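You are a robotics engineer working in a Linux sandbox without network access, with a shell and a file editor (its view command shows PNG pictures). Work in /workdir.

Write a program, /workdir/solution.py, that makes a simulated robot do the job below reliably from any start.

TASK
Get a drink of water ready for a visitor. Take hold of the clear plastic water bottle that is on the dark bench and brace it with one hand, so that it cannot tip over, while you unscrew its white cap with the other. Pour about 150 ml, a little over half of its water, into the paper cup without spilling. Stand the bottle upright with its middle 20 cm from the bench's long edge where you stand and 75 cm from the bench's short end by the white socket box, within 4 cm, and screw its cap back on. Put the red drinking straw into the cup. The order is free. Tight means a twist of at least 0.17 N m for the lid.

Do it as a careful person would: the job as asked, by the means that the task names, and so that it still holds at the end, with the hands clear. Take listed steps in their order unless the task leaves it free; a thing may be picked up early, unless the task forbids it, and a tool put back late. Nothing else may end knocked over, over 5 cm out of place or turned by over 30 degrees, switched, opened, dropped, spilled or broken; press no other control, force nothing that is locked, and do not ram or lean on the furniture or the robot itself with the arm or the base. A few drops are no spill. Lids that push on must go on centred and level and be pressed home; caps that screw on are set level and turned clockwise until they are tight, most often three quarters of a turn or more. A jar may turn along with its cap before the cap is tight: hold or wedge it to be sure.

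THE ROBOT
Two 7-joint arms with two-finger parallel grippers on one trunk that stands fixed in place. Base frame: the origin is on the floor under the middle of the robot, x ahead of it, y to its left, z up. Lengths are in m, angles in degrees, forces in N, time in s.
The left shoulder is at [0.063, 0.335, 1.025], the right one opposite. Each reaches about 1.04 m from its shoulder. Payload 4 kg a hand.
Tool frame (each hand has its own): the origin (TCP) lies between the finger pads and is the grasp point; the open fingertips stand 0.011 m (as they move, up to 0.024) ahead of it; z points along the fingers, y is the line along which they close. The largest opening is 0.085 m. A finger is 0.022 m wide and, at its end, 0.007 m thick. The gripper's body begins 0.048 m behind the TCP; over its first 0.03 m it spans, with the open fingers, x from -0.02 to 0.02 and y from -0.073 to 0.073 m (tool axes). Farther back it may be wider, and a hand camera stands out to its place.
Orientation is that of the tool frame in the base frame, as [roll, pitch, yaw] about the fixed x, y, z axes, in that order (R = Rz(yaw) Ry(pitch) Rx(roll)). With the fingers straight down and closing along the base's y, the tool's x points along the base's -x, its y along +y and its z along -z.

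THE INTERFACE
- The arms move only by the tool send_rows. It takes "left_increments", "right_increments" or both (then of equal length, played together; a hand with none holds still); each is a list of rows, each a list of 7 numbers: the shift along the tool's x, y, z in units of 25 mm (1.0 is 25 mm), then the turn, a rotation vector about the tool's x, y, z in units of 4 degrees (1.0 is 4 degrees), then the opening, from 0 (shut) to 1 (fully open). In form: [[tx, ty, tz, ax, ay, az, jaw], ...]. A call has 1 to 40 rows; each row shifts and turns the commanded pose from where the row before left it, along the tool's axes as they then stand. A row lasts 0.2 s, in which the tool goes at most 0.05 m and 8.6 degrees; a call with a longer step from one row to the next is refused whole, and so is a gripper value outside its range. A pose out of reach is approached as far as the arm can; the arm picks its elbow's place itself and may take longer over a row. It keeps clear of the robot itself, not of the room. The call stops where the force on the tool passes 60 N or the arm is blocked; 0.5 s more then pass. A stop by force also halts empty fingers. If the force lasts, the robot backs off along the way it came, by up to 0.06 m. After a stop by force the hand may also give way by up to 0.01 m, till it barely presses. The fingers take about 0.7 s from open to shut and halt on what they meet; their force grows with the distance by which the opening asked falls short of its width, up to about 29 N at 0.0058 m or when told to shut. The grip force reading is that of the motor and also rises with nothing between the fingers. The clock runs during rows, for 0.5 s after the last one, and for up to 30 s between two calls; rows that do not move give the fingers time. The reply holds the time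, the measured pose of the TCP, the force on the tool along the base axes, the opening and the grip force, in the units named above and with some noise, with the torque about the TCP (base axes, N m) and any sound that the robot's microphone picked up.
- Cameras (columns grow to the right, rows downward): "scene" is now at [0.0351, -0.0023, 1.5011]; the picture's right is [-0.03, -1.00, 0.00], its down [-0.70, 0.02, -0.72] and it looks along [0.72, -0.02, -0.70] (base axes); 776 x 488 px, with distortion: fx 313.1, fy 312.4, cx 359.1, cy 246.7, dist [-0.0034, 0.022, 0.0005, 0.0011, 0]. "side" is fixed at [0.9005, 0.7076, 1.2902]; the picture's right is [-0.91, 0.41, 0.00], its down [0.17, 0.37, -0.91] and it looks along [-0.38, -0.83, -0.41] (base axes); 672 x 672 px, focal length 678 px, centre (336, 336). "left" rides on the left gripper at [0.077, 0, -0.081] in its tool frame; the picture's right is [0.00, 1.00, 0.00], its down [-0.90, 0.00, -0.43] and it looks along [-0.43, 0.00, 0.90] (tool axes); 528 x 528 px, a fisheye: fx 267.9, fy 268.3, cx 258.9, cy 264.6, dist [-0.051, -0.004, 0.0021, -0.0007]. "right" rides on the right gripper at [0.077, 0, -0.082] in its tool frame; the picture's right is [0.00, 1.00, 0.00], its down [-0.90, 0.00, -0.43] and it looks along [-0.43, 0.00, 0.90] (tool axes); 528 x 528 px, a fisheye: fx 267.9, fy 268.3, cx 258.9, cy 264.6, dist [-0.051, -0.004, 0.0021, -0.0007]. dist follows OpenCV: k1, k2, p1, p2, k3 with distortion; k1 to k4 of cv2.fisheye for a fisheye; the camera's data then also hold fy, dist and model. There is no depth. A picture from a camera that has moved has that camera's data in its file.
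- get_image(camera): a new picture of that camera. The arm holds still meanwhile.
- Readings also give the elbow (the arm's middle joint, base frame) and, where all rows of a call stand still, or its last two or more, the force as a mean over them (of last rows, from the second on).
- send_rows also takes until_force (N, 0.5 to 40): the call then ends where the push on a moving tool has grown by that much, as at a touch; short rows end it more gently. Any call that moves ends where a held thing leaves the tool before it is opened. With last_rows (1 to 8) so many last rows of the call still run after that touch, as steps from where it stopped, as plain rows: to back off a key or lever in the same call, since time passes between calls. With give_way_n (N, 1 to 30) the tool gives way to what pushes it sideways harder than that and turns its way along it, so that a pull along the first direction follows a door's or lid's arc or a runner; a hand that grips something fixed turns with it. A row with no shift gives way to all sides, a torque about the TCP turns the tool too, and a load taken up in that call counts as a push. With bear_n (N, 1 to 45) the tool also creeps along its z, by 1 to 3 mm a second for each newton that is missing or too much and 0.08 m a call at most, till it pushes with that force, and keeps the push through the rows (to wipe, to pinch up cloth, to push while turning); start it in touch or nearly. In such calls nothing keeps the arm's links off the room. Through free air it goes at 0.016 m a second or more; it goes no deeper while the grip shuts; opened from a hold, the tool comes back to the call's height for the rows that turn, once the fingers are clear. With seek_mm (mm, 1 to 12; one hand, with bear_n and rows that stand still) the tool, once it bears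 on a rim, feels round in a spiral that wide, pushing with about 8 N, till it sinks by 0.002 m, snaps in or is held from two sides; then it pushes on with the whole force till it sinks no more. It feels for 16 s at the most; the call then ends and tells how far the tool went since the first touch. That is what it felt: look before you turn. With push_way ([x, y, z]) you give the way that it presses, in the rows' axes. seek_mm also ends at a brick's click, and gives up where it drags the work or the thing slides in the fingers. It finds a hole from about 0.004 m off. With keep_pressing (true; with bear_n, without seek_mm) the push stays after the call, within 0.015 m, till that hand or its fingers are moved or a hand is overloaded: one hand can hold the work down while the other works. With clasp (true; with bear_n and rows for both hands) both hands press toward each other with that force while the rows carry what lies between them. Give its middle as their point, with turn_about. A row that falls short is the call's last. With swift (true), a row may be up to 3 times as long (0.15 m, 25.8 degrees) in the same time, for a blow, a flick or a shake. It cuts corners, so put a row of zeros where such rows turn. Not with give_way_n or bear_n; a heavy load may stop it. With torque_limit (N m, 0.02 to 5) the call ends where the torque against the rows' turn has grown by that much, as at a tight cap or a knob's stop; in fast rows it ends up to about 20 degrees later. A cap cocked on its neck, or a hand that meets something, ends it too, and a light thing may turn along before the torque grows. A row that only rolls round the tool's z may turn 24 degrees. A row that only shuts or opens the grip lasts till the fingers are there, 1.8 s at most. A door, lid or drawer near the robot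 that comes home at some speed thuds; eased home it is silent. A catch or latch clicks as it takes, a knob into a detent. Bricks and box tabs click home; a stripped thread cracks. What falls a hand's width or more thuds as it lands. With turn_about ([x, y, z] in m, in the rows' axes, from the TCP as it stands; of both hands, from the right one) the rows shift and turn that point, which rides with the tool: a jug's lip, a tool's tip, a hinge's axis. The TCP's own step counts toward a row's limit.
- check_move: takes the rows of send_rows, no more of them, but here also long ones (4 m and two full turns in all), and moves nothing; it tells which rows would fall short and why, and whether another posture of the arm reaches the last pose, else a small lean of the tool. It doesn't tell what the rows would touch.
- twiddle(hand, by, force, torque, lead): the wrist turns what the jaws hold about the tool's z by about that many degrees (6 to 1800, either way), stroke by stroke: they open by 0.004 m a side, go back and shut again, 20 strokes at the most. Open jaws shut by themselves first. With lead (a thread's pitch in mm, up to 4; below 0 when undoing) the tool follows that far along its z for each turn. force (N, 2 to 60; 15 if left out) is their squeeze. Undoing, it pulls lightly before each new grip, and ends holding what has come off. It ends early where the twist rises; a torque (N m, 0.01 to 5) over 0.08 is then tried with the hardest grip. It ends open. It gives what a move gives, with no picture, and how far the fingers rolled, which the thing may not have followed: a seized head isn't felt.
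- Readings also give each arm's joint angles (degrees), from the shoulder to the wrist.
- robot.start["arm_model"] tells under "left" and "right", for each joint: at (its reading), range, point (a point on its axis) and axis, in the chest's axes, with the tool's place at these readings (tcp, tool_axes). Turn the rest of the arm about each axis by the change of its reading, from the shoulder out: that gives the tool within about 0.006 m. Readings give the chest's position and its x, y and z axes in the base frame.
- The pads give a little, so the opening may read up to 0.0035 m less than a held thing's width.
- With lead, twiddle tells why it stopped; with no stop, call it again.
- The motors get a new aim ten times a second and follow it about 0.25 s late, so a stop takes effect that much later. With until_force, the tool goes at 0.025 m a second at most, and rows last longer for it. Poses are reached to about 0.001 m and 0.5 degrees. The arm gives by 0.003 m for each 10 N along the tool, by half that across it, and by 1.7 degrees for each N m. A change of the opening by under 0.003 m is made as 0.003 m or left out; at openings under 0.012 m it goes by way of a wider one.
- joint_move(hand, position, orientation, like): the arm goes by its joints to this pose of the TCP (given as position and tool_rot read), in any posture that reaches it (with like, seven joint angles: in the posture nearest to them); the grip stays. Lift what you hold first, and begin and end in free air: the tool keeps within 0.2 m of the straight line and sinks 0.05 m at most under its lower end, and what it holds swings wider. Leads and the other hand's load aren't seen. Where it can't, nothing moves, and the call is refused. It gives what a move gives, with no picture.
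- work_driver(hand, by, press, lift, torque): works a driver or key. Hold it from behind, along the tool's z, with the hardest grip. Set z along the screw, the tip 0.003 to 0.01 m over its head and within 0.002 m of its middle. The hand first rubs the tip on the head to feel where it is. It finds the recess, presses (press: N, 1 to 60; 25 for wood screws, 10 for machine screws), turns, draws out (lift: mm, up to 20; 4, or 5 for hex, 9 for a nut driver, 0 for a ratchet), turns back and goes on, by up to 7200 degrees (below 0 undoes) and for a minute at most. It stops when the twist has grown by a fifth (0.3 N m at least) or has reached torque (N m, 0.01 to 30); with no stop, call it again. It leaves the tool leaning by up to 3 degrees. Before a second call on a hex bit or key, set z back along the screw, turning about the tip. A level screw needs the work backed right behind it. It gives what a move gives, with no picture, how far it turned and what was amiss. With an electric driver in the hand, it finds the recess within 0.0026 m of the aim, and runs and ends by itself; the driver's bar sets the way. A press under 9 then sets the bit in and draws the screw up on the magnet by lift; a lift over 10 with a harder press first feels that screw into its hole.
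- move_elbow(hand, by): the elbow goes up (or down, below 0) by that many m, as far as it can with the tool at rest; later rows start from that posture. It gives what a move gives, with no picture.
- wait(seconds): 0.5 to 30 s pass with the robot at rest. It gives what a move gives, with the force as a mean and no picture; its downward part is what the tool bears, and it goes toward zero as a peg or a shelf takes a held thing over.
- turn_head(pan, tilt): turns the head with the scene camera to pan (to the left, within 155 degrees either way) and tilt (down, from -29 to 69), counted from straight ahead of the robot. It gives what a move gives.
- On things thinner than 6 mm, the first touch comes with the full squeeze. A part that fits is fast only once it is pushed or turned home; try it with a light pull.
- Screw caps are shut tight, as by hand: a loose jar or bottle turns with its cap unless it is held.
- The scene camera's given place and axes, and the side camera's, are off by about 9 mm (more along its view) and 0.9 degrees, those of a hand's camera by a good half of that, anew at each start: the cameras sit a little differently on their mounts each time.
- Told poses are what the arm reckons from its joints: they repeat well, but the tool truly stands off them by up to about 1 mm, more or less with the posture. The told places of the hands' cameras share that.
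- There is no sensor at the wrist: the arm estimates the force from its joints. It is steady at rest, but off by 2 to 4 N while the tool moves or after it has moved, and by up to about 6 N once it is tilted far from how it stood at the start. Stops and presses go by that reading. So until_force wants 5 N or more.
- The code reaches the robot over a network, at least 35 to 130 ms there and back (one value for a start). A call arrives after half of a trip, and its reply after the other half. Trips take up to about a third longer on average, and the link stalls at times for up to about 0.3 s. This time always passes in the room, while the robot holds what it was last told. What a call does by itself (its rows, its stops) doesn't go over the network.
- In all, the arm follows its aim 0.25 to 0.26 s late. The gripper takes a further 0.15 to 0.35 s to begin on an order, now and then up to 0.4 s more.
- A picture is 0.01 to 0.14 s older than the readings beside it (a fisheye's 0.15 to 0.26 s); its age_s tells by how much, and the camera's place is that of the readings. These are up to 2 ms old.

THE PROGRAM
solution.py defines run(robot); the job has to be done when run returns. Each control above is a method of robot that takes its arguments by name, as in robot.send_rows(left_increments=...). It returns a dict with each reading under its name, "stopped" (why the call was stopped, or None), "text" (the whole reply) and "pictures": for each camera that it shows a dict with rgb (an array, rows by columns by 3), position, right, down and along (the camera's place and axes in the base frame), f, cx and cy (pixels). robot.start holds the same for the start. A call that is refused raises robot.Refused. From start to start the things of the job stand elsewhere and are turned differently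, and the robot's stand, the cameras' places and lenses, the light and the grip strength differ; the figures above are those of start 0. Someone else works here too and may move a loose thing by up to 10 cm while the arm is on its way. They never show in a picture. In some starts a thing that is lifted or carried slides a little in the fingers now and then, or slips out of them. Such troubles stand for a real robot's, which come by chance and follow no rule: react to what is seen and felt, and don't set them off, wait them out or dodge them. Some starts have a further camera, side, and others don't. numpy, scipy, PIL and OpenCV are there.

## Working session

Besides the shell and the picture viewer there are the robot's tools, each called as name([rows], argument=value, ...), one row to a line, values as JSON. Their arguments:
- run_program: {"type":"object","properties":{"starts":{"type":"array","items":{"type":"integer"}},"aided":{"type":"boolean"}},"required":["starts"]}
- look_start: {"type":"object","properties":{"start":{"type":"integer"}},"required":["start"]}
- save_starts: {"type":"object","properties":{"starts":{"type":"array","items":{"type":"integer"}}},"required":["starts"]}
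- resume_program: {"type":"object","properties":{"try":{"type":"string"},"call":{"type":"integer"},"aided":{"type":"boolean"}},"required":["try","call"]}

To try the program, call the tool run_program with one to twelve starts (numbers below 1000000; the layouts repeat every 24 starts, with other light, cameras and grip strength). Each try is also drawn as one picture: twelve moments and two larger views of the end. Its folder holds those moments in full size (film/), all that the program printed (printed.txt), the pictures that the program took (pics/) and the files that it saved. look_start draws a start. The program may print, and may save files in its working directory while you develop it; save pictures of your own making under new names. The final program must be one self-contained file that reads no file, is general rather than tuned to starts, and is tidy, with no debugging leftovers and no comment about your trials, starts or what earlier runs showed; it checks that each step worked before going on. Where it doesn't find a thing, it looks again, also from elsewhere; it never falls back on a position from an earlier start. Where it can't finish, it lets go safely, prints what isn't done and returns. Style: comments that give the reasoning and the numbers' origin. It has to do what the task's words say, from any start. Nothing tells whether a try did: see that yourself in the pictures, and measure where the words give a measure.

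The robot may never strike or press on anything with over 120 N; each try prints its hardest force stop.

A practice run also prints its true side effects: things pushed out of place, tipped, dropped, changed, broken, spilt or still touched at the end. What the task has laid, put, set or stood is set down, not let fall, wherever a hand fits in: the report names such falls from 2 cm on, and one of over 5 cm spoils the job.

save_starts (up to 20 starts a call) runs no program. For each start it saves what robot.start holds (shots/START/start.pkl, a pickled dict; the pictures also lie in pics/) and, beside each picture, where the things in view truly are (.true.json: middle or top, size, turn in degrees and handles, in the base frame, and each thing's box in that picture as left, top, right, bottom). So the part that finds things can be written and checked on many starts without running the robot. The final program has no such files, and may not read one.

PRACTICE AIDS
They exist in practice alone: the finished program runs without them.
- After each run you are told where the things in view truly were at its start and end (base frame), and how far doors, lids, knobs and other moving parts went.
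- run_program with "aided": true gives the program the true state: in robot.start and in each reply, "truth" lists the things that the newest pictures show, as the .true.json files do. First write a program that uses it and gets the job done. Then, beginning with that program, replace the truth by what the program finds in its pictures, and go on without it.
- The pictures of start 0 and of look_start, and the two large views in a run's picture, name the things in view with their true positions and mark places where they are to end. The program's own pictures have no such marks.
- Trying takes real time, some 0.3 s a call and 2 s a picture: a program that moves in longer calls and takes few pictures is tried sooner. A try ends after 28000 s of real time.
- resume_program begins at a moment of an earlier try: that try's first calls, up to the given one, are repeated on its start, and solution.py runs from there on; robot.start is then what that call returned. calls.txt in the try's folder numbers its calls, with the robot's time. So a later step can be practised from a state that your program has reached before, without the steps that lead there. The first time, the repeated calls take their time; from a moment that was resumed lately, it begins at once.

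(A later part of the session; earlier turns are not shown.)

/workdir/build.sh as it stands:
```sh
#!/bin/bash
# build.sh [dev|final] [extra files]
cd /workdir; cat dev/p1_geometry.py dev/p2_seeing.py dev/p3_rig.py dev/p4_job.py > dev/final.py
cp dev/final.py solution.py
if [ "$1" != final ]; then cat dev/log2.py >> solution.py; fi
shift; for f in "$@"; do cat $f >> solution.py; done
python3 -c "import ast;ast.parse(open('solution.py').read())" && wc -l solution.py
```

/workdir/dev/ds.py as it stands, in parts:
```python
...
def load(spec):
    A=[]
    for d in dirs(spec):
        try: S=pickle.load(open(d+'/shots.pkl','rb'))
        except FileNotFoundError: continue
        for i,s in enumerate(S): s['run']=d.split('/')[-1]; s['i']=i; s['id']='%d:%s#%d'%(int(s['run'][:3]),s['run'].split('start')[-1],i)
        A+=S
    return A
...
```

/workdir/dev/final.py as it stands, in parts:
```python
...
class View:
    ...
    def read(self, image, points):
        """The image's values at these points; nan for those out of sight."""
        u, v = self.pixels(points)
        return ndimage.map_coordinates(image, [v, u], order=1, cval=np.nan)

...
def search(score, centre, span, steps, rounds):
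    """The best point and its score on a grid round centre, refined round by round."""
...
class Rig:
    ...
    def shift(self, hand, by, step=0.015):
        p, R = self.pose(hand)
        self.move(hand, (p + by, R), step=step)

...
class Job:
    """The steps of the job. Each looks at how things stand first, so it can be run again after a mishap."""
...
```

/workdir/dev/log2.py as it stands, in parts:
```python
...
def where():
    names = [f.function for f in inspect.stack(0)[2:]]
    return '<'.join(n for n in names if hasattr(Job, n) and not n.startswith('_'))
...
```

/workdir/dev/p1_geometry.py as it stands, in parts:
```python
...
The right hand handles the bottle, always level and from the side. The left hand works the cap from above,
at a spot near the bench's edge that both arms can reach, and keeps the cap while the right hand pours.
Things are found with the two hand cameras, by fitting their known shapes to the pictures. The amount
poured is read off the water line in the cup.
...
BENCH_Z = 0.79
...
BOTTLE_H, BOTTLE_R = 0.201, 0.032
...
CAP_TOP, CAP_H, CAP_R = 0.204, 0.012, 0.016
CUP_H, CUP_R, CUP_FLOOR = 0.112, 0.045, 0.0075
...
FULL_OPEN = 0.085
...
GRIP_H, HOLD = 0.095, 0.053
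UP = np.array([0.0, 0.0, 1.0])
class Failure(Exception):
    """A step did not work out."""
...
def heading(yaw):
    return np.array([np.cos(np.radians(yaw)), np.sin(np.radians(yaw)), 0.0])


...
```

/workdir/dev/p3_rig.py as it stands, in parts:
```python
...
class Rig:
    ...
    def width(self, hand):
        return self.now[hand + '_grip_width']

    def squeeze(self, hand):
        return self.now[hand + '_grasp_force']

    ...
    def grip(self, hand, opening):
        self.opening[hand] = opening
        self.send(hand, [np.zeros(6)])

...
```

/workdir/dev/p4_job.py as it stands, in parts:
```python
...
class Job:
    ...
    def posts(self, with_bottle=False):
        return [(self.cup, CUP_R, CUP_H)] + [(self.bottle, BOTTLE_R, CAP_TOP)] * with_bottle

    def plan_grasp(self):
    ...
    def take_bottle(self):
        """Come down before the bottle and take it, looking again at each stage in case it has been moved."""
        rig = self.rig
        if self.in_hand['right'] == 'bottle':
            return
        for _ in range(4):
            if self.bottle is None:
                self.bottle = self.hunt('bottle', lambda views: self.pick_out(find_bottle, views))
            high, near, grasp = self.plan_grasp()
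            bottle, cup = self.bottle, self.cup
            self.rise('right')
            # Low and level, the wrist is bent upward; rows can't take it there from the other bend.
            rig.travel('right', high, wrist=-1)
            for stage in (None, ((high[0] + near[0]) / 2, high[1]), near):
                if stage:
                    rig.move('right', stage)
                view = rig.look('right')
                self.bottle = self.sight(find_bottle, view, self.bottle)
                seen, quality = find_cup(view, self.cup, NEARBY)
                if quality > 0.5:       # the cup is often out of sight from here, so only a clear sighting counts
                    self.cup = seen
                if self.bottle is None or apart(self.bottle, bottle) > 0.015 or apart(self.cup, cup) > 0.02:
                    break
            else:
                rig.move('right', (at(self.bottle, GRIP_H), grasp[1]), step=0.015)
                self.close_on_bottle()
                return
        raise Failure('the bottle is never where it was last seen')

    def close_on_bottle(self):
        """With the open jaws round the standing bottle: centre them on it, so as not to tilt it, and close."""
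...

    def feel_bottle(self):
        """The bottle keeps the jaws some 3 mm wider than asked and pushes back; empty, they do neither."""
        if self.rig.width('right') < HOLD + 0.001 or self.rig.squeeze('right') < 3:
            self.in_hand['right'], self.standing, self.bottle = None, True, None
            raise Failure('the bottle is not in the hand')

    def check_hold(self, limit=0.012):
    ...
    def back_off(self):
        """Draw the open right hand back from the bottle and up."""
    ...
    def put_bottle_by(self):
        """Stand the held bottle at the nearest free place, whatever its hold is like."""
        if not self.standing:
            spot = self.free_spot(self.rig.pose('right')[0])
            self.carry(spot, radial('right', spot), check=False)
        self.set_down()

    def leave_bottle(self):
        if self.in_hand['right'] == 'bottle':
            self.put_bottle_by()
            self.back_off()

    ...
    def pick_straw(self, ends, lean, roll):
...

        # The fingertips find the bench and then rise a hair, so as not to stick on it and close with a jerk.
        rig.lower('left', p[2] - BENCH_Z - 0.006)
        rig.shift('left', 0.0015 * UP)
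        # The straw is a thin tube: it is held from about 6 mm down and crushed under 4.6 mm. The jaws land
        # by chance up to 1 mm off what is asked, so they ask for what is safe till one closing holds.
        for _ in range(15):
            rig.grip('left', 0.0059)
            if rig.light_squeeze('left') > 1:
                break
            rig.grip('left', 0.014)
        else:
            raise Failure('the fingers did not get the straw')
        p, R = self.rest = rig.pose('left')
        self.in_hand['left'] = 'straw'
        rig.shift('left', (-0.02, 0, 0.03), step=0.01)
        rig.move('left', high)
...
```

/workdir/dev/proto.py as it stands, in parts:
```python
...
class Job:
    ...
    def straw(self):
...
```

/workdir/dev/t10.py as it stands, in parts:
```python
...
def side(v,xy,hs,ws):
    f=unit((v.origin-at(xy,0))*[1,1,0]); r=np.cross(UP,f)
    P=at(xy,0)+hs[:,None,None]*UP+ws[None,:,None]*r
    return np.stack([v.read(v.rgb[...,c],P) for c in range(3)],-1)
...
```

```bash
cd /workdir && python3 dev/troubles.py 42 2>&1 | cut -c1-400; python3 - <<'E'
import glob,re,collections,numpy as np,pickle
Q=collections.defaultdict(list)
for f in sorted(glob.glob('runs/03[45]_*/log.txt')+glob.glob('runs/042_*/log.txt')):
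    tag=''
    for l in open(f):
        if ' pic ' in l[:9]:
            w=l.split(); i=w.index('pic'); tag=w[i+2]+':'+'<'.join(w[i+3].split('<')[:2]) if len(w)>i+3 else ''
        m=re.match(r'\s+> (\w+) (.*)',l)
        if m:
            n=re.findall(r'-?\d+\.\d*(?:e-?\d+)?',m[2].replace('float32',''))
            if m[1] in('calibrate','find_bottle','find_cup','find_top','fit_lip') and n: Q[m[1],tag].append((float(n[-1]),f[5:17]))
for k in sorted(Q):
    v=np.array([a for a,_ in Q[k]]); print(k,len(v),np.round(np.percentile(v,[0,5,50,100]),2),min(Q[k])[1])
S=pickle.load(open('runs/042_start214/shots.pkl','rb'))
print(S[-1]['truth']['paper cup']); print(S[-1]['truth']['lid'])
E
```

```text
042_start201 
042_start203 
042_start206 
042_start209 bottle SLID #42 check_hold<carry<stand_bottle d=[-6 -1 -1] tilt 1
042_start212 bottle SLID #22 check_hold<gauge_cup<pour d=[-10  -1  -1] tilt 73
042_start214 
042_start217 bottle SLID #16 check_hold<carry<come_to_cup<pour d=[-5  0 -1] tilt 2; bottle SLID #17 check_hold<carry<come_to_cup<pour d=[-5  0  0] tilt 3; bottle SLID #38 check_hold<carry<brace_bottle<close_bottle d=[-6  0 -1] tilt 2
042_start220 
('calibrate', 'left:hunt<survey') 32 [0.6  0.6  0.66 0.71] 035_start219
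('calibrate', 'right:hunt<survey') 32 [0.59 0.59 0.64 0.73] 034_start200
('find_bottle', 'right:close_on_bottle<brace_bottle') 62 [0.65 0.68 0.78 0.89] 042_start214
('find_bottle', 'right:close_on_bottle<recover') 18 [0.74 0.75 0.82 0.89] 035_start214
('find_bottle', 'right:close_on_bottle<take_bottle') 32 [0.67 0.71 0.84 0.88] 035_start218
('find_bottle', 'right:hunt<survey') 192 [0.6  0.63 0.74 0.84] 034_start209
('find_bottle', 'right:stand_bottle') 32 [0.67 0.8  0.83 0.85] 035_start220
('find_bottle', 'right:take_bottle<brace_bottle') 96 [0.71 0.78 0.84 0.91] 034_start208
('find_cup', 'right:check_hold<come_to_cup') 72 [0.57 0.61 0.69 0.84] 035_start219
('find_cup', 'right:check_hold<gauge_cup') 67 [0.2  0.23 0.53 0.7 ] 042_start214
('find_cup', 'right:hunt<survey') 192 [0.38 0.46 0.64 0.74] 035_start213
('find_cup', 'right:insert_straw<put_straw') 32 [0.57 0.6  0.63 0.68] 034_start204
('find_cup', 'right:put_straw') 32 [0.64 0.65 0.69 0.72] 034_start204
('find_cup', 'right:take_bottle<brace_bottle') 96 [0.   0.   0.06 0.76] 034_start204
('find_top', 'left:cap_is_on<close_bottle') 16 [0.14 0.14 0.35 0.69] 042_start214
('find_top', 'left:close_bottle') 46 [0.11 0.13 0.36 0.75] 034_start201
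('find_top', 'left:sight_top<close_bottle') 62 [0.45 0.51 0.59 0.7 ] 035_start215
('find_top', 'left:sight_top<open_bottle') 64 [0.56 0.59 0.72 0.81] 034_start209
('fit_lip', 'right:check_hold<gauge_cup') 67 [0.31 0.34 0.63 0.86] 035_start214
{'name': 'paper cup', 'centre': [0.861, -0.228, 0.846], 'size': [0.09, 0.088, 0.112], 'yaw': -76.0, 'tilt': 0, 'foot_top_z': [0.79, 0.902]}
{'name': 'lid', 'centre': [0.862, 0.154, 0.988], 'size': [0.032, 0.032, 0.012], 'yaw': -164.0, 'tilt': 0, 'foot_top_z': [0.982, 0.994]}
```

```bash
cd /workdir && for d in runs/042_*; do echo $d $(grep fit_lip $d/log.txt | sed 's/.*, (\?\(0\.[0-9][0-9]\).*/\1/' | tr '\n' ' ') '|' $(grep water_in_cup $d/log.txt | awk '{printf "%.0f ", $3}'); done; grep -A8 -m1 'hunt<survey' runs/035_start213/log.txt | cut -c1-150; grep 'find_cup' runs/035_start213/log.txt | head -6; ls runs/042_start214; cat runs/042_start214/printed.txt | head
```

```text
runs/042_start201 0.51 0.59 | 0 0 0 0 0 54 94 133 150 156
runs/042_start203 0.70 0.65 | 0 0 0 0 0 49 86 131 148 152
runs/042_start206 0.59 0.70 | 0 0 0 0 0 45 88 127 150 154
runs/042_start209 0.74 0.75 | 0 0 0 0 0 37 72 112 142 148
runs/042_start212 0.80 0.84 | 0 0 0 0 0 0 45 92 129 150 152
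runs/042_start214 0.44 0.54 | 0 0 0 0 0 39 83 123 150 156
runs/042_start217 0.77 0.75 | 0 0 0 0 0 49 83 123 144 152
runs/042_start220 0.84 0.72 | 0 0 0 0 0 54 99 129 146 156
  4 pic 0 left hunt<survey tle[0.839, -0.158, 0.89]/0 cup[0.895, -0.306, 0.846]/0 raw[0.76, 0.087, 0.793]/90 lid[0.839, -0.158, 0.988]/0
      > calibrate (([-0.0089, -0.0042,  0.0062]), ([0.9626, 1.0022, 1.038 ], dtype=float32), np.float32(0.69418174))
  6 pic 1 right hunt<survey tle[0.839, -0.158, 0.89]/0 cup[0.895, -0.306, 0.846]/0 raw[0.76, 0.087, 0.793]/90 lid[0.839, -0.158, 0.988]/0
      > calibrate (([-0.0054,  0.0013,  0.0051]), ([0.9827, 0.9961, 1.0219], dtype=float32), np.float32(0.62033856))
      > find_border 0.6645107794361526
      > find_border -0.6510779436152571
      > find_bottle (([ 0.8467, -0.1596]), np.float32(0.71818864))
      > find_bottle (([ 0.8408, -0.1571]), np.float32(0.6721816))
      > find_bottle (([ 0.8467, -0.1596]), np.float32(0.71561277))
      > find_cup (([ 0.903 , -0.3095]), np.float32(0.37566796))
      > find_cup (([ 0.899, -0.306]), np.float32(0.58131886))
      > find_cup (([ 0.9027, -0.3093]), np.float32(0.37566492))
      > find_cup (([ 0.8987, -0.3057]), np.float32(0.5810923))
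      > find_cup (([ 0.9027, -0.3093]), np.float32(0.37566492))
      > find_cup (([ 0.8987, -0.3057]), np.float32(0.5810923))
calls.txt
film
film.png
log.txt
pics
printed.txt
shots.pkl
solution.py
The drink is ready.
```

View /workdir/runs/042_start214/film.png

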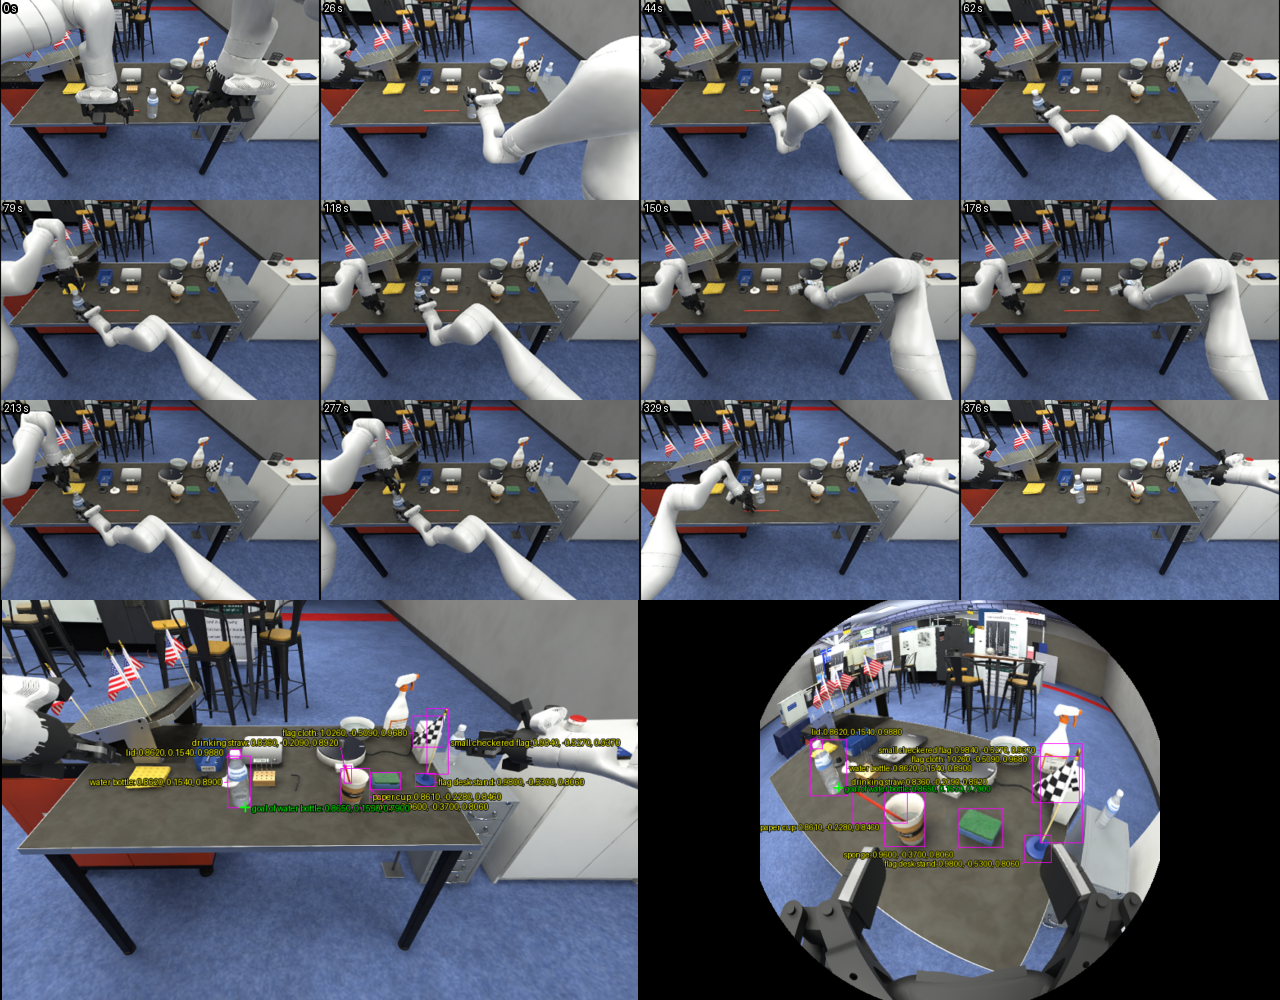

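```bash
cd /workdir && python3 - <<'E'
import glob,re
n=0;lo=[]
for f in sorted(glob.glob('runs/0[2-4]*/log.txt')):
    L=open(f).read().split('\n')
    for i,l in enumerate(L):
        m=re.search(r' (l|r) (\w*) \[.* w ([\d.]+) ([\d.]+)',l)
        if not m: continue
        w,g=float(m[3]),float(m[4])
        if m[1]=='r' and 0.052<w<0.066:
            n+=1
            if g<7: print(f[5:17],l[:40],w,g,l[m.end():][:80])
        if m[1]=='l' and 0.029<w<0.034 and g<15: print('CAP',f[5:17],l[:40],w,g,l[m.end():][:80])
print(n)
E
grep -h 'heard' runs/0[2-4]*/log.txt | sed 's/.* w //' | cut -c1-110 | sort | uniq -c | sort -rn | head -20
```

```text
CAP 040_start220  55 206.7 send_ l fetch_cap [0.6561, 0.5 0.0312 0.1  
1870
      1 0.0571 13.6 heard: thud | stopped in row 5 (left hand): the held thing left the tool; the commanded pose is no
      1 0.0468 0.1 heard: thud | fingers rolled: 161.0 | strokes: 4 | stopped: the twist at the wrist rose to the torq
      1 0.0 20.6 heard: thud | stopped in row 3 (left hand): the held thing left the tool; the commanded pose is now t
      1 0.0 20.2 heard: thud | stopped in row 5 (left hand): the held thing left the tool; the commanded pose is now t
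      1 0.0 19.4 heard: thud
```

```bash
cd /workdir && python3 - <<'E'
s=open('dev/p4_job.py').read()
def rep(a,b):
    global s
    assert s.count(a)==1,(s.count(a),a)
    s=s.replace(a,b)
rep('''    def feel_bottle(self):
        """The bottle keeps the jaws some 3 mm wider than asked and pushes back; empty, they do neither."""
        if self.rig.width('right') < HOLD + 0.001 or self.rig.squeeze('right') < 3:
            self.in_hand['right'], self.standing, self.bottle = None, True, None
            raise Failure('the bottle is not in the hand')
''','''    def holds_bottle(self):
        """Whether the bottle still pushes back on the jaws. It isn't given up on one low reading alone."""
        if self.in_hand['right'] and self.rig.squeeze('right') < 3 and self.rig.mean_squeeze('right') < 3:
            self.in_hand['right'], self.standing, self.bottle = None, True, None
        return self.in_hand['right'] is not None

    def feel_bottle(self):
        if not self.holds_bottle():
            raise Failure('the bottle is not in the hand')
''')
rep('''        return [(self.cup, CUP_R, CUP_H)] + [(self.bottle, BOTTLE_R, CAP_TOP)] * with_bottle
''','''        """What stands in a hand's way, as upright cylinders."""
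        posts = [(self.cup, CUP_R, CUP_H)]
        if with_bottle and self.bottle is not None:
            posts.append((self.bottle, BOTTLE_R, CAP_TOP))
        return posts
''')
rep('''        if self.in_hand['right'] == 'bottle':
            self.put_bottle_by()
            self.close_on_bottle()
        elif p[2] < BENCH_Z + 0.15 and R[2, 0] > 0.8:
            rig.grip('right', FULL_OPEN)
            self.back_off()
''','''        if self.holds_bottle():
            self.put_bottle_by()
            self.close_on_bottle()
            return
        rig.grip('right', FULL_OPEN)
        if p[2] < BENCH_Z + 0.2 and R[2, 0] > 0.8:      # low and level, the jaws may be round the bottle
            self.back_off()
''')
rep('''    def leave_bottle(self):
        if self.in_hand['right'] == 'bottle':
''','''    def leave_bottle(self):
        if self.holds_bottle():
''')
s=s.replace('light_squeeze','mean_squeeze')
open('dev/p4_job.py','w').write(s)
s=open('dev/p3_rig.py').read()
s=s.replace('light_squeeze','mean_squeeze')
open('dev/p3_rig.py','w').write(s)
s=open('dev/p1_geometry.py').read()
rep('''at a spot near the bench's edge that both arms can reach, and keeps the cap while the right hand pours.
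Things are found''','''at a spot near the bench's edge that both arms can reach, keeps it while the right hand pours, and handles
the straw. Things are found''')
open('dev/p1_geometry.py','w').write(s)
E
sed -n 1,12p dev/p1_geometry.py; grep -n "in_hand\['right'\]" dev/p4_job.py
```

```text
"""Get a drink of water ready: open the bottle, pour, close it, stand it in its place, put the straw in the cup.

The right hand handles the bottle, always level and from the side. The left hand works the cap from above,
at a spot near the bench's edge that both arms can reach, keeps it while the right hand pours, and handles
the straw. Things are found with the two hand cameras, by fitting their known shapes to the pictures. The amount
poured is read off the water line in the cup.

Lengths are in m, angles in degrees. A pose is (position of the TCP, rotation matrix) in the base frame;
a height is counted from the bench top.
"""
import itertools

146:        if self.in_hand['right'] == 'bottle':
181:        self.in_hand['right'], self.standing, self.slide = 'bottle', True, 0.0
187:        if self.in_hand['right'] and self.rig.squeeze('right') < 3 and self.rig.mean_squeeze('right') < 3:
188:            self.in_hand['right'], self.standing, self.bottle = None, True, None
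189:        return self.in_hand['right'] is not None
237:        self.in_hand['right'], self.standing, self.bottle = None, True, self.rig.pose('right')[0][:2]
566:        if self.in_hand['right'] or self.bottle is None or apart(self.bottle, goal) > 0.02:
```

```bash
cd /workdir && python3 - <<'E'
s=open('dev/p1_geometry.py').read()
a=s.index('The right hand handles'); b=s.index('Lengths are in m')
s=s[:a]+'''The right hand handles the bottle, always level and from the side. The left hand works the cap from above,
at a spot near the bench's edge that both arms can reach, keeps it while the right hand pours, and then
takes the straw. Things are found with the two hand cameras, by fitting their known shapes to the pictures.
The amount poured is read off the water line in the cup.

'''+s[b:]
open('dev/p1_geometry.py','w').write(s)
E
cat > dev/x_inject.py <<'E'

# beliefs are put 9 cm off, as if the things had been moved; the bottle is let fall once in the last carry
import random
_survey, _pour, _check, _put = Job.survey, Job.pour, Job.check_hold, Job.plan_straw
def off(): return 0.09*heading(random.uniform(0,360))
def survey(self):
    _survey(self); random.seed(int(self.cup[1]*1000))
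    d=off()[:2]; self.bottle=self.bottle+d; print('bottle belief off by',d)
Job.survey=survey
ONCE={'pour':1,'drop':1,'straw':1}
def pour(self):
    if ONCE.pop('pour',0):
        d=off()[:2]; self.cup=self.cup+d; print('cup belief off by',d)
    _pour(self)
Job.pour=pour
def check_hold(self,*a):
    if 'stand_bottle' in where() and ONCE.pop('drop',0):
        self.rig.shift('right',-0.02*UP); self.rig.grip('right',0.08); self.rig.opening['right']=0.07; print('dropped')
    return _check(self,*a)
Job.check_hold=check_hold
def plan_straw(self):
    if ONCE.pop('straw',0):
        d=off()*(0.4,1,0); self.straw=self.straw+d; print('straw belief off by',d)
        d=off()[:2]; self.cup=self.cup+d; print('cup belief off by',d)
    return _put(self)
Job.plan_straw=plan_straw
E
./build.sh dev dev/x_inject.py
```

```text
1402 solution.py
```

run_program(starts=[200,205,208,211,215,219], aided=true)

```text
start 200: the program ran to its end; ended at 432 s after 257 calls; force stops 0; side effects: straw broken; picture: runs/043_start200/film.png
truly, at the start (base frame, m): water bottle middle [0.637, 0.039, 0.89], turned 71.0 degrees; paper cup middle [0.693, -0.074, 0.846], turned 175.0 degrees; demo bench top [0.99, 0.09, 0.79], turned -90.0 degrees; drinking straw middle [0.71, 0.137, 0.793], turned 0.0 degrees; lid middle [0.637, 0.039, 0.988], turned 71.0 degrees
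truly, at the end (base frame, m): water bottle middle [0.82, 0.153, 0.89], turned 107.0 degrees; paper cup middle [0.693, -0.074, 0.846], turned 175.0 degrees; demo bench top [0.99, 0.09, 0.79], turned -90.0 degrees; drinking straw middle [0.721, -0.09, 0.89], turned -120.0 degrees; lid middle [0.82, 0.153, 0.989], turned 19.0 degrees
truly, parts that move: kitchen scale tare button slides from 0 (shut) to 2 (open) mm: -0 at the start, -0 to -0 on the way, -0 at the end; button slides from 0 (shut) to 2 (open) mm: -0 at the start, -0 to -0 on the way, -0 at the end
bottle belief off by [0.0806 0.0401]
cup belief off by [-0.0746 -0.0503]
dropped
While standing the bottle at its place: the bottle is not in the hand.
straw belief off by [ 0.0359 -0.006   0.    ]
cup belief off by [-0.0501  0.0748]
While putting the straw in the cup: the straw is not where it was.
The drink is ready.

start 205: the program ran to its end; ended at 433 s after 265 calls; force stops 0; side effects: none; picture: runs/043_start205/film.png
truly, at the start (base frame, m): water bottle middle [0.842, 0.097, 0.89], turned -46.0 degrees; paper cup middle [0.792, -0.215, 0.846], turned -170.0 degrees; demo bench top [1.04, 0.09, 0.79], turned -90.0 degrees; drinking straw middle [0.76, 0.137, 0.793], turned 0.0 degrees
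truly, at the end (base frame, m): water bottle middle [0.862, 0.149, 0.89], turned -49.0 degrees; paper cup middle [0.792, -0.215, 0.846], turned -170.0 degrees; demo bench top [1.04, 0.09, 0.79], turned -90.0 degrees; drinking straw middle [0.823, -0.22, 0.892], turned -133.0 degrees; small checkered flag middle [0.984, -0.527, 0.937], turned 90.0 degrees; flag cloth middle [1.026, -0.509, 0.968], its own corners [[0.985, -0.523, 0.949], [1.059, -0.485, 0.889], [1.066, -0.573, 0.94], [0.988, -0.52, 1.05]], 37% lying open; lid middle [0.862, 0.149, 0.989], turned -138.0 degrees
truly, parts that move: button slides from 0 (shut) to 2 (open) mm: -0 at the start, -0 to -0 on the way, -0 at the end; kitchen scale tare button slides from 0 (shut) to 2 (open) mm: -0 at the start, -0 to -0 on the way, -0 at the end; turntable plate turns from 0 (shut) to 360 (open) degrees: 0 at the start, 0 to 0 on the way, 0 at the end
bottle belief off by [-0.0895 -0.0098]
While opening the bottle: the bottle has slid in the fingers.
cup belief off by [-0.0553  0.071 ]
dropped
While standing the bottle at its place: the bottle is not in the hand.
straw belief off by [-0.0109  0.0857  0.    ]
cup belief off by [-0.0872 -0.0223]
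While putting the straw in the cup: the straw is not where it was.
The drink is ready.

start 208: the program ran to its end; ended at 454 s after 267 calls; force stops 0; side effects: none; picture: runs/043_start208/film.png
truly, at the start (base frame, m): water bottle middle [0.901, 0.166, 0.89], turned -179.0 degrees; paper cup middle [0.755, -0.332, 0.846], turned -84.0 degrees; demo bench top [1.04, 0.14, 0.79], turned -90.0 degrees; drinking straw middle [0.76, 0.187, 0.793], turned 0.0 degrees
truly, at the end (base frame, m): water bottle middle [0.859, 0.205, 0.89], turned 169.0 degrees; paper cup middle [0.755, -0.332, 0.846], turned -84.0 degrees; demo bench top [1.04, 0.14, 0.79], turned -90.0 degrees; drinking straw middle [0.78, -0.313, 0.892], turned 153.0 degrees; lid middle [0.859, 0.205, 0.989], turned 83.0 degrees
truly, parts that move: kitchen scale tare button slides from 0 (shut) to 2 (open) mm: -0 at the start, -0 to -0 on the way, -0 at the end; button slides from 0 (shut) to 2 (open) mm: -0 at the start, -0 to -0 on the way, -0 at the end
bottle belief off by [ 0.0433 -0.0789]
cup belief off by [-0.0325  0.0839]
dropped
While standing the bottle at its place: the bottle is not in the hand.
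While standing the bottle at its place: the bottle has slid in the fingers.
straw belief off by [-0.0185  0.0773  0.    ]
cup belief off by [-0.0697  0.057 ]
While putting the straw in the cup: the straw is not where it was.
The drink is ready.

start 211: the program ran to its end; ended at 437 s after 265 calls; force stops 0; side effects: none; picture: runs/043_start211/film.png
truly, at the start (base frame, m): water bottle middle [0.908, -0.166, 0.89], turned -97.0 degrees; paper cup middle [0.641, -0.305, 0.846], turned 176.0 degrees; demo bench top [0.99, 0.09, 0.79], turned -90.0 degrees; drinking straw middle [0.71, 0.137, 0.793], turned 0.0 degrees
truly, at the end (base frame, m): water bottle middle [0.809, 0.152, 0.89], turned -72.0 degrees; paper cup middle [0.641, -0.305, 0.846], turned 176.0 degrees; demo bench top [0.99, 0.09, 0.79], turned -90.0 degrees; drinking straw middle [0.623, -0.279, 0.892], turned -153.0 degrees; lid middle [0.809, 0.152, 0.988], turned -157.0 degrees
truly, parts that move: button slides from 0 (shut) to 2 (open) mm: -0 at the start, -0 to -0 on the way, -0 at the end; kitchen scale tare button slides from 0 (shut) to 2 (open) mm: -0 at the start, -0 to -0 on the way, -0 at the end; turntable plate turns from 0 (shut) to 360 (open) degrees: 0 at the start, 0 to 0 on the way, 0 at the end
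bottle belief off by [0.06   0.0671]
cup belief off by [-0.0807  0.0399]
dropped
While standing the bottle at its place: the bottle is not in the hand.
straw belief off by [ 0.0215 -0.0721  0.    ]
cup belief off by [-0.0858  0.0271]
While putting the straw in the cup: the hand can't bring the straw to the cup.
The drink is ready.

start 215: the program ran to its end; ended at 406 s after 250 calls; force stops 0; side effects: none; picture: runs/043_start215/film.png
truly, at the start (base frame, m): water bottle middle [0.738, -0.051, 0.89], turned 114.0 degrees; paper cup middle [0.859, -0.204, 0.846], turned 26.0 degrees; demo bench top [1.04, 0.09, 0.79], turned -90.0 degrees; drinking straw middle [0.76, 0.137, 0.793], turned 0.0 degrees; lid middle [0.738, -0.051, 0.988], turned 114.0 degrees
truly, at the end (base frame, m): water bottle middle [0.857, 0.145, 0.89], turned 130.0 degrees; paper cup middle [0.859, -0.204, 0.846], turned 26.0 degrees; demo bench top [1.04, 0.09, 0.79], turned -90.0 degrees; drinking straw middle [0.83, -0.19, 0.892], turned 58.0 degrees; small checkered flag middle [0.984, -0.527, 0.937], turned 90.0 degrees; flag cloth middle [1.026, -0.509, 0.968], its own corners [[0.985, -0.523, 0.949], [1.059, -0.485, 0.889], [1.066, -0.573, 0.94], [0.988, -0.52, 1.05]], 37% lying open; sponge middle [0.96, -0.37, 0.806]; lid middle [0.857, 0.145, 0.988], turned 38.0 degrees; flag desk stand middle [0.98, -0.53, 0.806], turned -90.0 degrees
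truly, parts that move: kitchen scale tare button slides from 0 (shut) to 2 (open) mm: -0 at the start, -0 to -0 on the way, -0 at the end; button slides from 0 (shut) to 2 (open) mm: -0 at the start, -0 to -0 on the way, -0 at the end; turntable plate turns from 0 (shut) to 360 (open) degrees: 0 at the start, 0 to 0 on the way, 0 at the end
bottle belief off by [-0.0163  0.0885]
cup belief off by [ 0.0172 -0.0883]
dropped
While standing the bottle at its place: the bottle is not in the hand.
straw belief off by [0.0338 0.0309 0.    ]
cup belief off by [ 0.0265 -0.086 ]
While putting the straw in the cup: the straw is not where it was.
The drink is ready.

start 219: the program ran to its end; ended at 440 s after 274 calls; force stops 0; side effects: none; picture: runs/043_start219/film.png
truly, at the start (base frame, m): water bottle middle [0.876, -0.09, 0.89], turned 39.0 degrees; paper cup middle [0.727, -0.3, 0.846], turned -119.0 degrees; demo bench top [1.04, 0.14, 0.79], turned -90.0 degrees; drinking straw middle [0.76, 0.187, 0.793], turned 0.0 degrees
truly, at the end (base frame, m): water bottle middle [0.862, 0.203, 0.89], turned 49.0 degrees; paper cup middle [0.727, -0.3, 0.846], turned -119.0 degrees; demo bench top [1.04, 0.14, 0.79], turned -90.0 degrees; drinking straw middle [0.705, -0.277, 0.892], turned -44.0 degrees; lid middle [0.862, 0.203, 0.988], turned -41.0 degrees
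truly, parts that move: button slides from 0 (shut) to 2 (open) mm: -0 at the start, -0 to -0 on the way, -0 at the end; turntable plate turns from 0 (shut) to 360 (open) degrees: 0 at the start, 0 to 0 on the way, 0 at the end; kitchen scale tare button slides from 0 (shut) to 2 (open) mm: -0 at the start, -0 to -0 on the way, -0 at the end
bottle belief off by [-0.0591  0.0679]
cup belief off by [-0.0169 -0.0884]
dropped
While standing the bottle at its place: the bottle is not in the hand.
straw belief off by [0.0359 0.0072 0.    ]
cup belief off by [ 0.0709 -0.0554]
While putting the straw in the cup: the straw is not where it was.
The drink is ready.
```

```bash
cd /workdir && awk '/put_straw/{f=1} f' runs/043_start200/log.txt | cut -c1-200 | head -70; for f in runs/03[45]_*/log.txt runs/04[23]_*/log.txt; do echo -n "$(grep pick_straw $f | grep send_ | sed 's/.* w //' | awk '$1<0.008{printf "%.1f/%.1f ", $1*1000,$2}') || "; done
```

```text
208 pic 54 left put_straw tle[0.82, 0.153, 0.89]/0 cup[0.693, -0.074, 0.846]/0 raw[0.71, 0.137, 0.793]/90 lid[0.82, 0.153, 0.989]/0
      > find_straw [[0.7149 0.2517 0.7935]  [0.7156 0.0237 0.7935]]
209 366.0 send_ r put_straw [0.5035, -0.244, 1.1312] q [-28, -2, -6, 133, 84, -53, -52] F [2.7, 1.2, 1.3] w 0.0852 0.1 
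211 pic 55 right put_straw tle[0.82, 0.153, 0.89]/0 cup[0.693, -0.074, 0.846]/0 raw[0.71, 0.137, 0.793]/90 lid[0.82, 0.153, 0.989]/0
      > find_cup (([ 0.6978, -0.0699]), np.float32(0.69662905))
212 373.9 joint l pick_straw [0.6313, 0.1905, 1.115] q [-4, 38, 0, 50, -35, 94, -88] F [-0.4, 2.3, 0.8] w 0.0499 0.0 
213 375.1 send_ l pick_straw [0.6313, 0.1905, 1.1151] q [-4, 38, 0, 50, -35, 94, -88] F [-0.2, 2.3, 0.7] w 0.0252 0.1 
215 pic 56 left pick_straw<put_straw tle[0.82, 0.153, 0.89]/0 cup[0.693, -0.074, 0.846]/0 raw[0.71, 0.137, 0.793]/90 lid[0.82, 0.153, 0.989]/0
      > find_straw [[0.7088 0.2497 0.7935]  [0.7067 0.0237 0.7935]]
216 377.0 send_ r recover [0.5039, -0.2436, 1.1314] q [-28, -2, -6, 133, 84, -53, -52] F [2.9, 0.3, 1.5] w 0.0852 0.2 
218 pic 57 left put_straw tle[0.82, 0.153, 0.89]/0 cup[0.693, -0.074, 0.846]/0 raw[0.71, 0.137, 0.793]/90 lid[0.82, 0.153, 0.989]/0
      > find_straw [[0.7088 0.2497 0.7935]  [0.7065 0.0237 0.7935]]
219 379.6 send_ r put_straw [0.5492, -0.3074, 1.13] q [-31, 6, -2, 125, 88, -56, -53] F [1.2, 1.7, 2.2] w 0.0852 0.1 
221 pic 58 right put_straw tle[0.82, 0.153, 0.89]/0 cup[0.693, -0.074, 0.846]/0 raw[0.71, 0.137, 0.793]/90 lid[0.82, 0.153, 0.989]/0
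      > find_cup (([ 0.6967, -0.0692]), np.float32(0.6926854))
222 382.1 joint l pick_straw [0.5883, 0.1893, 1.1163] q [1, 31, 1, 58, -25, 91, -91] F [1.7, 1.4, 0.7] w 0.0252 0.2 
223 382.9 send_ l pick_straw [0.5886, 0.1892, 1.1158] q [1, 31, 1, 58, -25, 91, -91] F [0.5, 0.9, 0.0] w 0.0252 0.1 
225 pic 59 left pick_straw<put_straw tle[0.82, 0.153, 0.89]/0 cup[0.693, -0.074, 0.846]/0 raw[0.71, 0.137, 0.793]/90 lid[0.82, 0.153, 0.989]/0
      > find_straw [[0.7084 0.2497 0.7935]  [0.7059 0.0237 0.7935]]
226 387.3 send_ l pick_straw [0.6661, 0.19, 0.8849] q [1, 50, 0, 65, -27, 68, -79] F [-1.4, 2.2, -0.7] w 0.0252 0.0 
228 pic 60 left pick_straw<put_straw tle[0.82, 0.153, 0.89]/0 cup[0.693, -0.074, 0.846]/0 raw[0.71, 0.137, 0.793]/90 lid[0.82, 0.153, 0.989]/0
      > find_straw [[0.7096 0.2497 0.7935]  [0.7069 0.0537 0.7935]]
229 390.0 send_ l pick_straw [0.7085, 0.1899, 0.8275] q [1, 60, 0, 54, -28, 69, -79] F [0.7, 0.2, -0.2] w 0.0252 0.0 
230 391.8 send_ l pick_straw [0.7092, 0.1899, 0.8168] q [1, 61, 0, 54, -28, 68, -79] F [-0.9, 1.8, 1.7] w 0.0252 0.1 stopped in row 6 (left hand): the force on the tool changed by as much as was asked
231 392.6 send_ l pick_straw [0.709, 0.19, 0.8175] q [1, 61, 0, 54, -28, 68, -79] F [-0.1, 1.9, 1.4] w 0.0252 0.0 
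232 394.0 send_ l pick_straw [0.709, 0.19, 0.8177] q [1, 61, 0, 54, -28, 68, -79] F [-0.1, 1.9, 1.4] w 0.0024 27.7 
237 399.7 send_ l pick_straw [0.6889, 0.1904, 0.8479] q [1, 56, 0, 60, -28, 68, -78] F [1.8, 1.1, 1.2] w 0.0024 27.7 
238 402.7 send_ l pick_straw [0.5886, 0.1885, 1.116] q [2, 31, 2, 57, -26, 92, -91] F [0.3, 0.1, 0.3] w 0.0024 27.7 
243 412.5 send_ l insert_straw [0.675, -0.0572, 1.1151] q [39, 25, 10, 96, 37, -6, -39] F [1.3, 3.5, 0.0] w 0.0024 27.2 
245 pic 61 right insert_straw<put_straw tle[0.82, 0.153, 0.89]/0 cup[0.693, -0.074, 0.846]/0 raw[0.697, -0.07, 1.063]/176 lid[0.82, 0.153, 0.989]/0
      > held_straw (([-0.1343,  0.    ,  0.0997]), ([-0.8708,  0.    ,  0.4916]))
      > find_cup (([ 0.6965, -0.069 ]), np.float32(0.64623725))
250 419.0 send_ l insert_straw [0.6791, -0.0574, 1.1154] q [28, 25, -6, 91, 41, 4, -40] F [0.5, 1.6, 0.6] w 0.0024 27.2 
251 421.6 send_ l insert_straw [0.6784, -0.059, 0.9708] q [49, 39, 26, 102, 29, -24, -39] F [0.2, 1.6, 0.0] w 0.0024 27.8 
252 423.0 send_ l insert_straw [0.6783, -0.0588, 0.9706] q [49, 39, 26, 102, 29, -24, -39] F [0.5, 2.2, 1.4] w 0.04 0.1 
253 424.8 send_ l insert_straw [0.6254, -0.0267, 1.0257] q [51, 27, 26, 111, 30, -20, -37] F [2.4, 2.8, -2.6] w 0.04 0.1 
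254 426.6 send_ l insert_straw [0.6048, -0.0135, 1.1408] q [23, 13, -11, 104, 45, 3, -43] F [-0.3, 2.0, -1.9] w 0.04 0.2 
256 pic 62 right put_straw tle[0.82, 0.153, 0.89]/0 cup[0.693, -0.074, 0.846]/0 raw[0.721, -0.09, 0.89]/149 lid[0.82, 0.153, 0.989]/0
      > find_straw [[ 0.7163 -0.0836  0.8796]  [ 0.7701 -0.1233  0.9863]]
257 431.5 send_ l put_straw [0.5193, 0.3304, 1.2012] q [-51, -10, -33, 102, -32, 49, 39] F [-1.0, 0.1, -1.1] w 0.04 0.0 
6.5/0.5 5.6/2.3 5.6/2.3 5.6/1.8  || 5.6/3.1 5.6/3.0 5.6/3.3  || 6.4/0.9 6.8/0.1 6.0/0.6 6.0/1.2 6.4/0.6 5.6/3.6 5.6/3.6 5.6/2.9  || 5.6/2.0 5.6/2.2 5.6/2.3  || 5.6/1.6 5.6/1.7 5.6/1.7  || 6.5/0.1 5.5/2.3 5.5/2.7 5.5/2.3  || 5.6/2.2 5.6/2.7 5.6/2.4  || 6.4/0.5 5.6/2.2 5.6/2.1 5.6/2.5  || 6.8/0.0 5.9/1.1 6.5/0.1 6.5/0.0 5.6/1.7 5.6/1.3 5.6/1.7  || 6.8/0.1 5.9/1.0 5.9/1.0 5.9/0.8  || 6.4/0.3 5.6/1.8 5.6/0.7 5.6/2.0  || 6.5/0.4 5.5/2.8 5.5/2.7 5.5/2.2  || 6.3/0.4 6.0/1.7 6.0/1.3 6.0/1.7  || 5.3/2.6 5.3/3.6 5.3/3.0  || 6.8/0.1 5.6/1.9 5.9/1.9 5.9/1.8  || 5.9/1.3 5.9/0.8 5.9/1.1  || 6.3/0.4 6.6/0.0 5.9/1.7 5.9/1.3 5.9/1.5  || 6.4/0.0 6.9/0.2 6.0/1.3 6.0/1.2 6.0/1.2  || 6.7/0.1 5.9/1.2 5.9/1.9 5.9/1.2  || 5.5/2.3 5.5/2.3 5.5/2.3  || 6.5/0.4 6.5/0.0 6.0/1.3 6.0/1.5 6.0/1.3  || 5.3/2.3 5.5/2.5 5.5/2.7  || 6.4/0.9 5.6/1.9 5.6/2.3 5.6/2.8  || 6.4/0.2 5.6/2.3 5.6/1.4 5.6/1.8  || 5.2/3.4 5.6/3.7 5.6/3.4  || 6.0/2.0 6.0/1.7 6.0/2.0  || 5.6/2.8 5.6/2.6 5.6/2.4  || 5.9/1.6 5.9/0.9 5.9/1.1  || 6.9/0.1 6.0/1.1 6.3/1.1 6.3/0.0 6.0/1.7 6.0/1.4 6.0/1.3  || 6.8/0.1 5.9/1.1 5.9/1.5 5.9/1.1  || 6.4/0.2 5.6/2.1 5.6/1.9 5.6/1.4  || 6.7/0.2 6.0/0.3 6.5/0.6 5.6/1.9 5.6/1.7 5.6/1.7  || 2.4/27.7 2.4/27.7 2.4/27.7  || 6.5/0.0 6.0/2.2 6.0/2.2 6.0/2.5  || 5.9/1.3 5.9/2.1 5.9/1.9  || 6.1/1.0 6.5/0.5 5.5/2.6 5.5/3.4 5.5/2.6  || 5.9/1.4 5.9/1.5 5.9/1.6  || 6.2/0.4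 6.2/0.1 5.5/2.5 5.5/1.8 5.5/2.0  || 
```

```bash
cd /workdir && python3 - <<'E'
import glob,re
for f in sorted(glob.glob('runs/03[45]_*/log.txt')+glob.glob('runs/04[23]_*/log.txt')):
    L=[l for l in open(f) if 'send_ l pick_straw' in l]
    R=[]
    for l in L:
        m=re.search(r' ([\d.]+) send_ l pick_straw \[(.*?)\].* F \[(.*?)\] w ([\d.]+) ([\d.]+)(.*)',l)
        R.append((float(m[1]),eval(m[2]),eval(m[3]),float(m[4]),float(m[5]),m[6]))
    k=next((i for i,r in enumerate(R) if r[3]<0.008),None)
    if k is None: continue
    print(f[5:17],' | '.join('z%.1f F%.1f'%((r[1][2]-0.79)*1000,r[2][2]) for r in R[k-3:k+1]),'dt %.1f'%(R[k][0]-R[k-1][0]),'w %.1f->%.1f'%(R[k-1][3]*1000,R[k][3]*1000),R[k][4],'stop' if 'stopped' in R[k-2][5] else '')
E
sed -n '/^232/p;/^231/p;/^233/p' runs/043_start200/calls.txt | cut -c1-400; grep -l 'straw broken' -r runs --include=*.txt | head; ls dev
```

```text
034_start200 z38.5 F-0.7 | z26.4 F2.2 | z27.5 F-0.7 | z27.6 F-0.8 dt 1.2 w 25.2->6.5 0.5 stop
034_start201 z38.6 F0.8 | z27.3 F2.1 | z27.9 F0.8 | z28.1 F0.8 dt 1.1 w 25.6->5.6 3.1 stop
034_start202 z37.8 F-0.1 | z27.2 F1.3 | z27.7 F0.6 | z27.9 F0.5 dt 1.6 w 25.2->6.4 0.9 stop
034_start203 z38.4 F2.7 | z26.6 F3.5 | z27.5 F2.6 | z27.8 F2.1 dt 1.3 w 25.6->5.6 2.0 stop
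034_start204 z38.5 F2.7 | z27.1 F3.8 | z28.1 F2.8 | z28.2 F2.6 dt 1.2 w 24.3->5.6 1.6 stop
034_start205 z38.5 F0.7 | z26.3 F2.3 | z27.3 F0.6 | z28.2 F0.1 dt 1.2 w 25.2->6.5 0.1 stop
034_start206 z37.9 F-0.4 | z25.9 F-0.5 | z27.1 F-0.8 | z27.4 F-0.9 dt 1.2 w 25.2->5.6 2.2 stop
034_start207 z37.7 F0.9 | z25.8 F1.6 | z26.9 F0.0 | z27.2 F0.6 dt 1.2 w 25.2->6.4 0.5 stop
034_start208 z37.6 F-1.9 | z26.7 F-1.3 | z27.6 F-1.8 | z27.6 F-1.9 dt 1.4 w 25.1->6.8 0.0 stop
034_start209 z37.3 F-1.4 | z26.4 F0.9 | z27.6 F-0.8 | z27.6 F-0.8 dt 1.5 w 25.3->6.8 0.1 stop
034_start210 z38.9 F-1.1 | z26.3 F1.3 | z27.4 F0.1 | z27.4 F0.0 dt 1.2 w 25.2->6.4 0.3 stop
034_start211 z36.3 F-1.3 | z26.1 F0.0 | z27.3 F-0.9 | z27.4 F-0.9 dt 1.4 w 25.3->6.5 0.4 stop
035_start212 z37.7 F0.1 | z26.5 F0.8 | z27.2 F-0.8 | z27.4 F-0.5 dt 1.1 w 25.2->6.3 0.4 stop
035_start213 z37.3 F-1.8 | z26.4 F-0.2 | z27.4 F-1.7 | z27.8 F-1.9 dt 1.4 w 25.7->5.3 2.6 stop
035_start214 z38.3 F0.2 | z26.4 F0.1 | z27.7 F-0.4 | z28.1 F-1.0 dt 1.2 w 25.1->6.8 0.1 stop
035_start215 z38.3 F2.1 | z25.9 F3.3 | z27.0 F1.8 | z27.1 F2.0 dt 1.2 w 25.0->5.9 1.3 stop
035_start216 z38.0 F1.8 | z26.6 F3.3 | z27.6 F2.2 | z27.5 F1.2 dt 1.2 w 25.2->6.3 0.4 stop
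035_start217 z37.1 F-0.4 | z26.4 F1.8 | z27.3 F0.9 | z27.3 F0.9 dt 1.1 w 25.2->6.4 0.0 stop
035_start218 z37.4 F-1.0 | z26.5 F0.8 | z27.3 F0.1 | z27.4 F0.1 dt 1.2 w 25.1->6.7 0.1 stop
035_start219 z37.5 F-0.1 | z26.4 F2.0 | z27.3 F-0.2 | z27.3 F-0.2 dt 1.3 w 25.7->5.5 2.3 stop
035_start220 z38.1 F-1.1 | z26.7 F0.7 | z27.5 F-1.5 | z27.6 F-1.6 dt 1.2 w 24.8->6.5 0.4 stop
035_start221 z38.1 F0.6 | z26.3 F1.2 | z27.2 F0.1 | z27.3 F0.2 dt 1.2 w 25.5->5.3 2.3 stop
035_start222 z38.3 F1.5 | z26.1 F2.7 | z26.7 F2.2 | z26.9 F2.3 dt 1.2 w 25.2->6.4 0.9 stop
035_start223 z37.8 F-1.0 | z26.4 F1.4 | z27.2 F2.2 | z27.5 F2.2 dt 1.4 w 25.2->6.4 0.2 stop
042_start201 z37.6 F0.6 | z27.2 F1.7 | z28.2 F0.4 | z28.3 F0.4 dt 1.2 w 25.2->5.2 3.4 stop
042_start203 z38.3 F1.8 | z26.5 F3.0 | z27.5 F2.5 | z27.5 F2.3 dt 1.3 w 25.6->6.0 2.0 stop
042_start206 z37.1 F0.2 | z25.9 F-0.1 | z27.3 F-1.2 | z27.3 F-1.7 dt 1.1 w 25.2->5.6 2.8 stop
042_start209 z38.0 F-0.6 | z26.4 F1.9 | z27.7 F-0.4 | z28.0 F0.0 dt 1.5 w 24.4->5.9 1.6 stop
042_start212 z38.0 F-0.7 | z26.0 F1.3 | z27.4 F0.1 | z27.5 F0.1 dt 1.2 w 25.2->6.9 0.1 stop
042_start214 z37.4 F-0.7 | z26.5 F0.7 | z27.6 F-0.8 | z27.6 F-0.7 dt 1.4 w 25.1->6.8 0.1 stop
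042_start217 z38.3 F1.6 | z26.1 F2.5 | z27.0 F1.4 | z27.2 F1.4 dt 1.1 w 25.2->6.4 0.2 stop
042_start220 z38.0 F-0.1 | z26.6 F0.4 | z27.7 F-0.6 | z27.8 F-0.5 dt 1.2 w 25.2->6.7 0.2 stop
043_start200 z37.5 F-0.2 | z26.8 F1.7 | z27.5 F1.4 | z27.7 F1.4 dt 1.4 w 25.2->2.4 27.7 stop
043_start205 z37.5 F0.6 | z26.6 F0.9 | z27.4 F0.2 | z27.4 F0.2 dt 1.2 w 25.2->6.5 0.0 stop
043_start208 z37.7 F-1.8 | z26.5 F1.3 | z28.0 F-1.1 | z27.7 F-1.1 dt 1.3 w 24.5->5.9 1.3 stop
043_start211 z37.7 F-1.1 | z26.2 F0.1 | z27.3 F-0.6 | z27.4 F-0.6 dt 1.2 w 24.9->6.1 1.0 stop
043_start215 z37.0 F1.0 | z26.0 F1.1 | z26.9 F2.2 | z27.0 F2.1 dt 1.3 w 25.0->5.9 1.4 stop
043_start219 z38.0 F-0.4 | z26.5 F0.3 | z27.7 F-0.5 | z27.7 F-0.5 dt 1.1 w 25.0->6.2 0.4 stop
231 392.6 s send_rows
232 394.0 s send_rows
233 395.1 s wait
base.py
cal.pkl
caplog.py
core.py
ds.py
e1.py
e2.py
e3.py
e4.py
final.py
grips.py
kin.py
lab.py
lay.pkl
log.py
log2.py
p1_geometry.py
p2_seeing.py
p3_rig.py
p4_job.py
p4_job_v1.bak
proto.py
see0.py
t1.py
t10.py
t11.py
t12.py
t13.py
t14.py
t15.py
t16.py
t17.py
t18.py
t19.py
t2.py
t20.py
t21.py
t22.py
t23.py
t24.py
t25.py
t26.py
t27.py
t28.py
t29.py
t3.py
t30.py
t31.py
t32.py
t33.py
t34.py
t35.py
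t36.py
t37.py
t38.py
t39.py
t4.py
t40.py
t41.py
t42.py
t43.py
t44.py
t5.py
t6.py
t7.py
t8.py
t9.py
troubles.py
x_cal48.py
x_cap.py
x_deep.py
x_fetch.py
x_inject.py
x_look.py
x_moved.py
x_o.py
x_res.py
x_res220.py
x_right.py
x_roll.py
x_seek.py
x_straw.py
```

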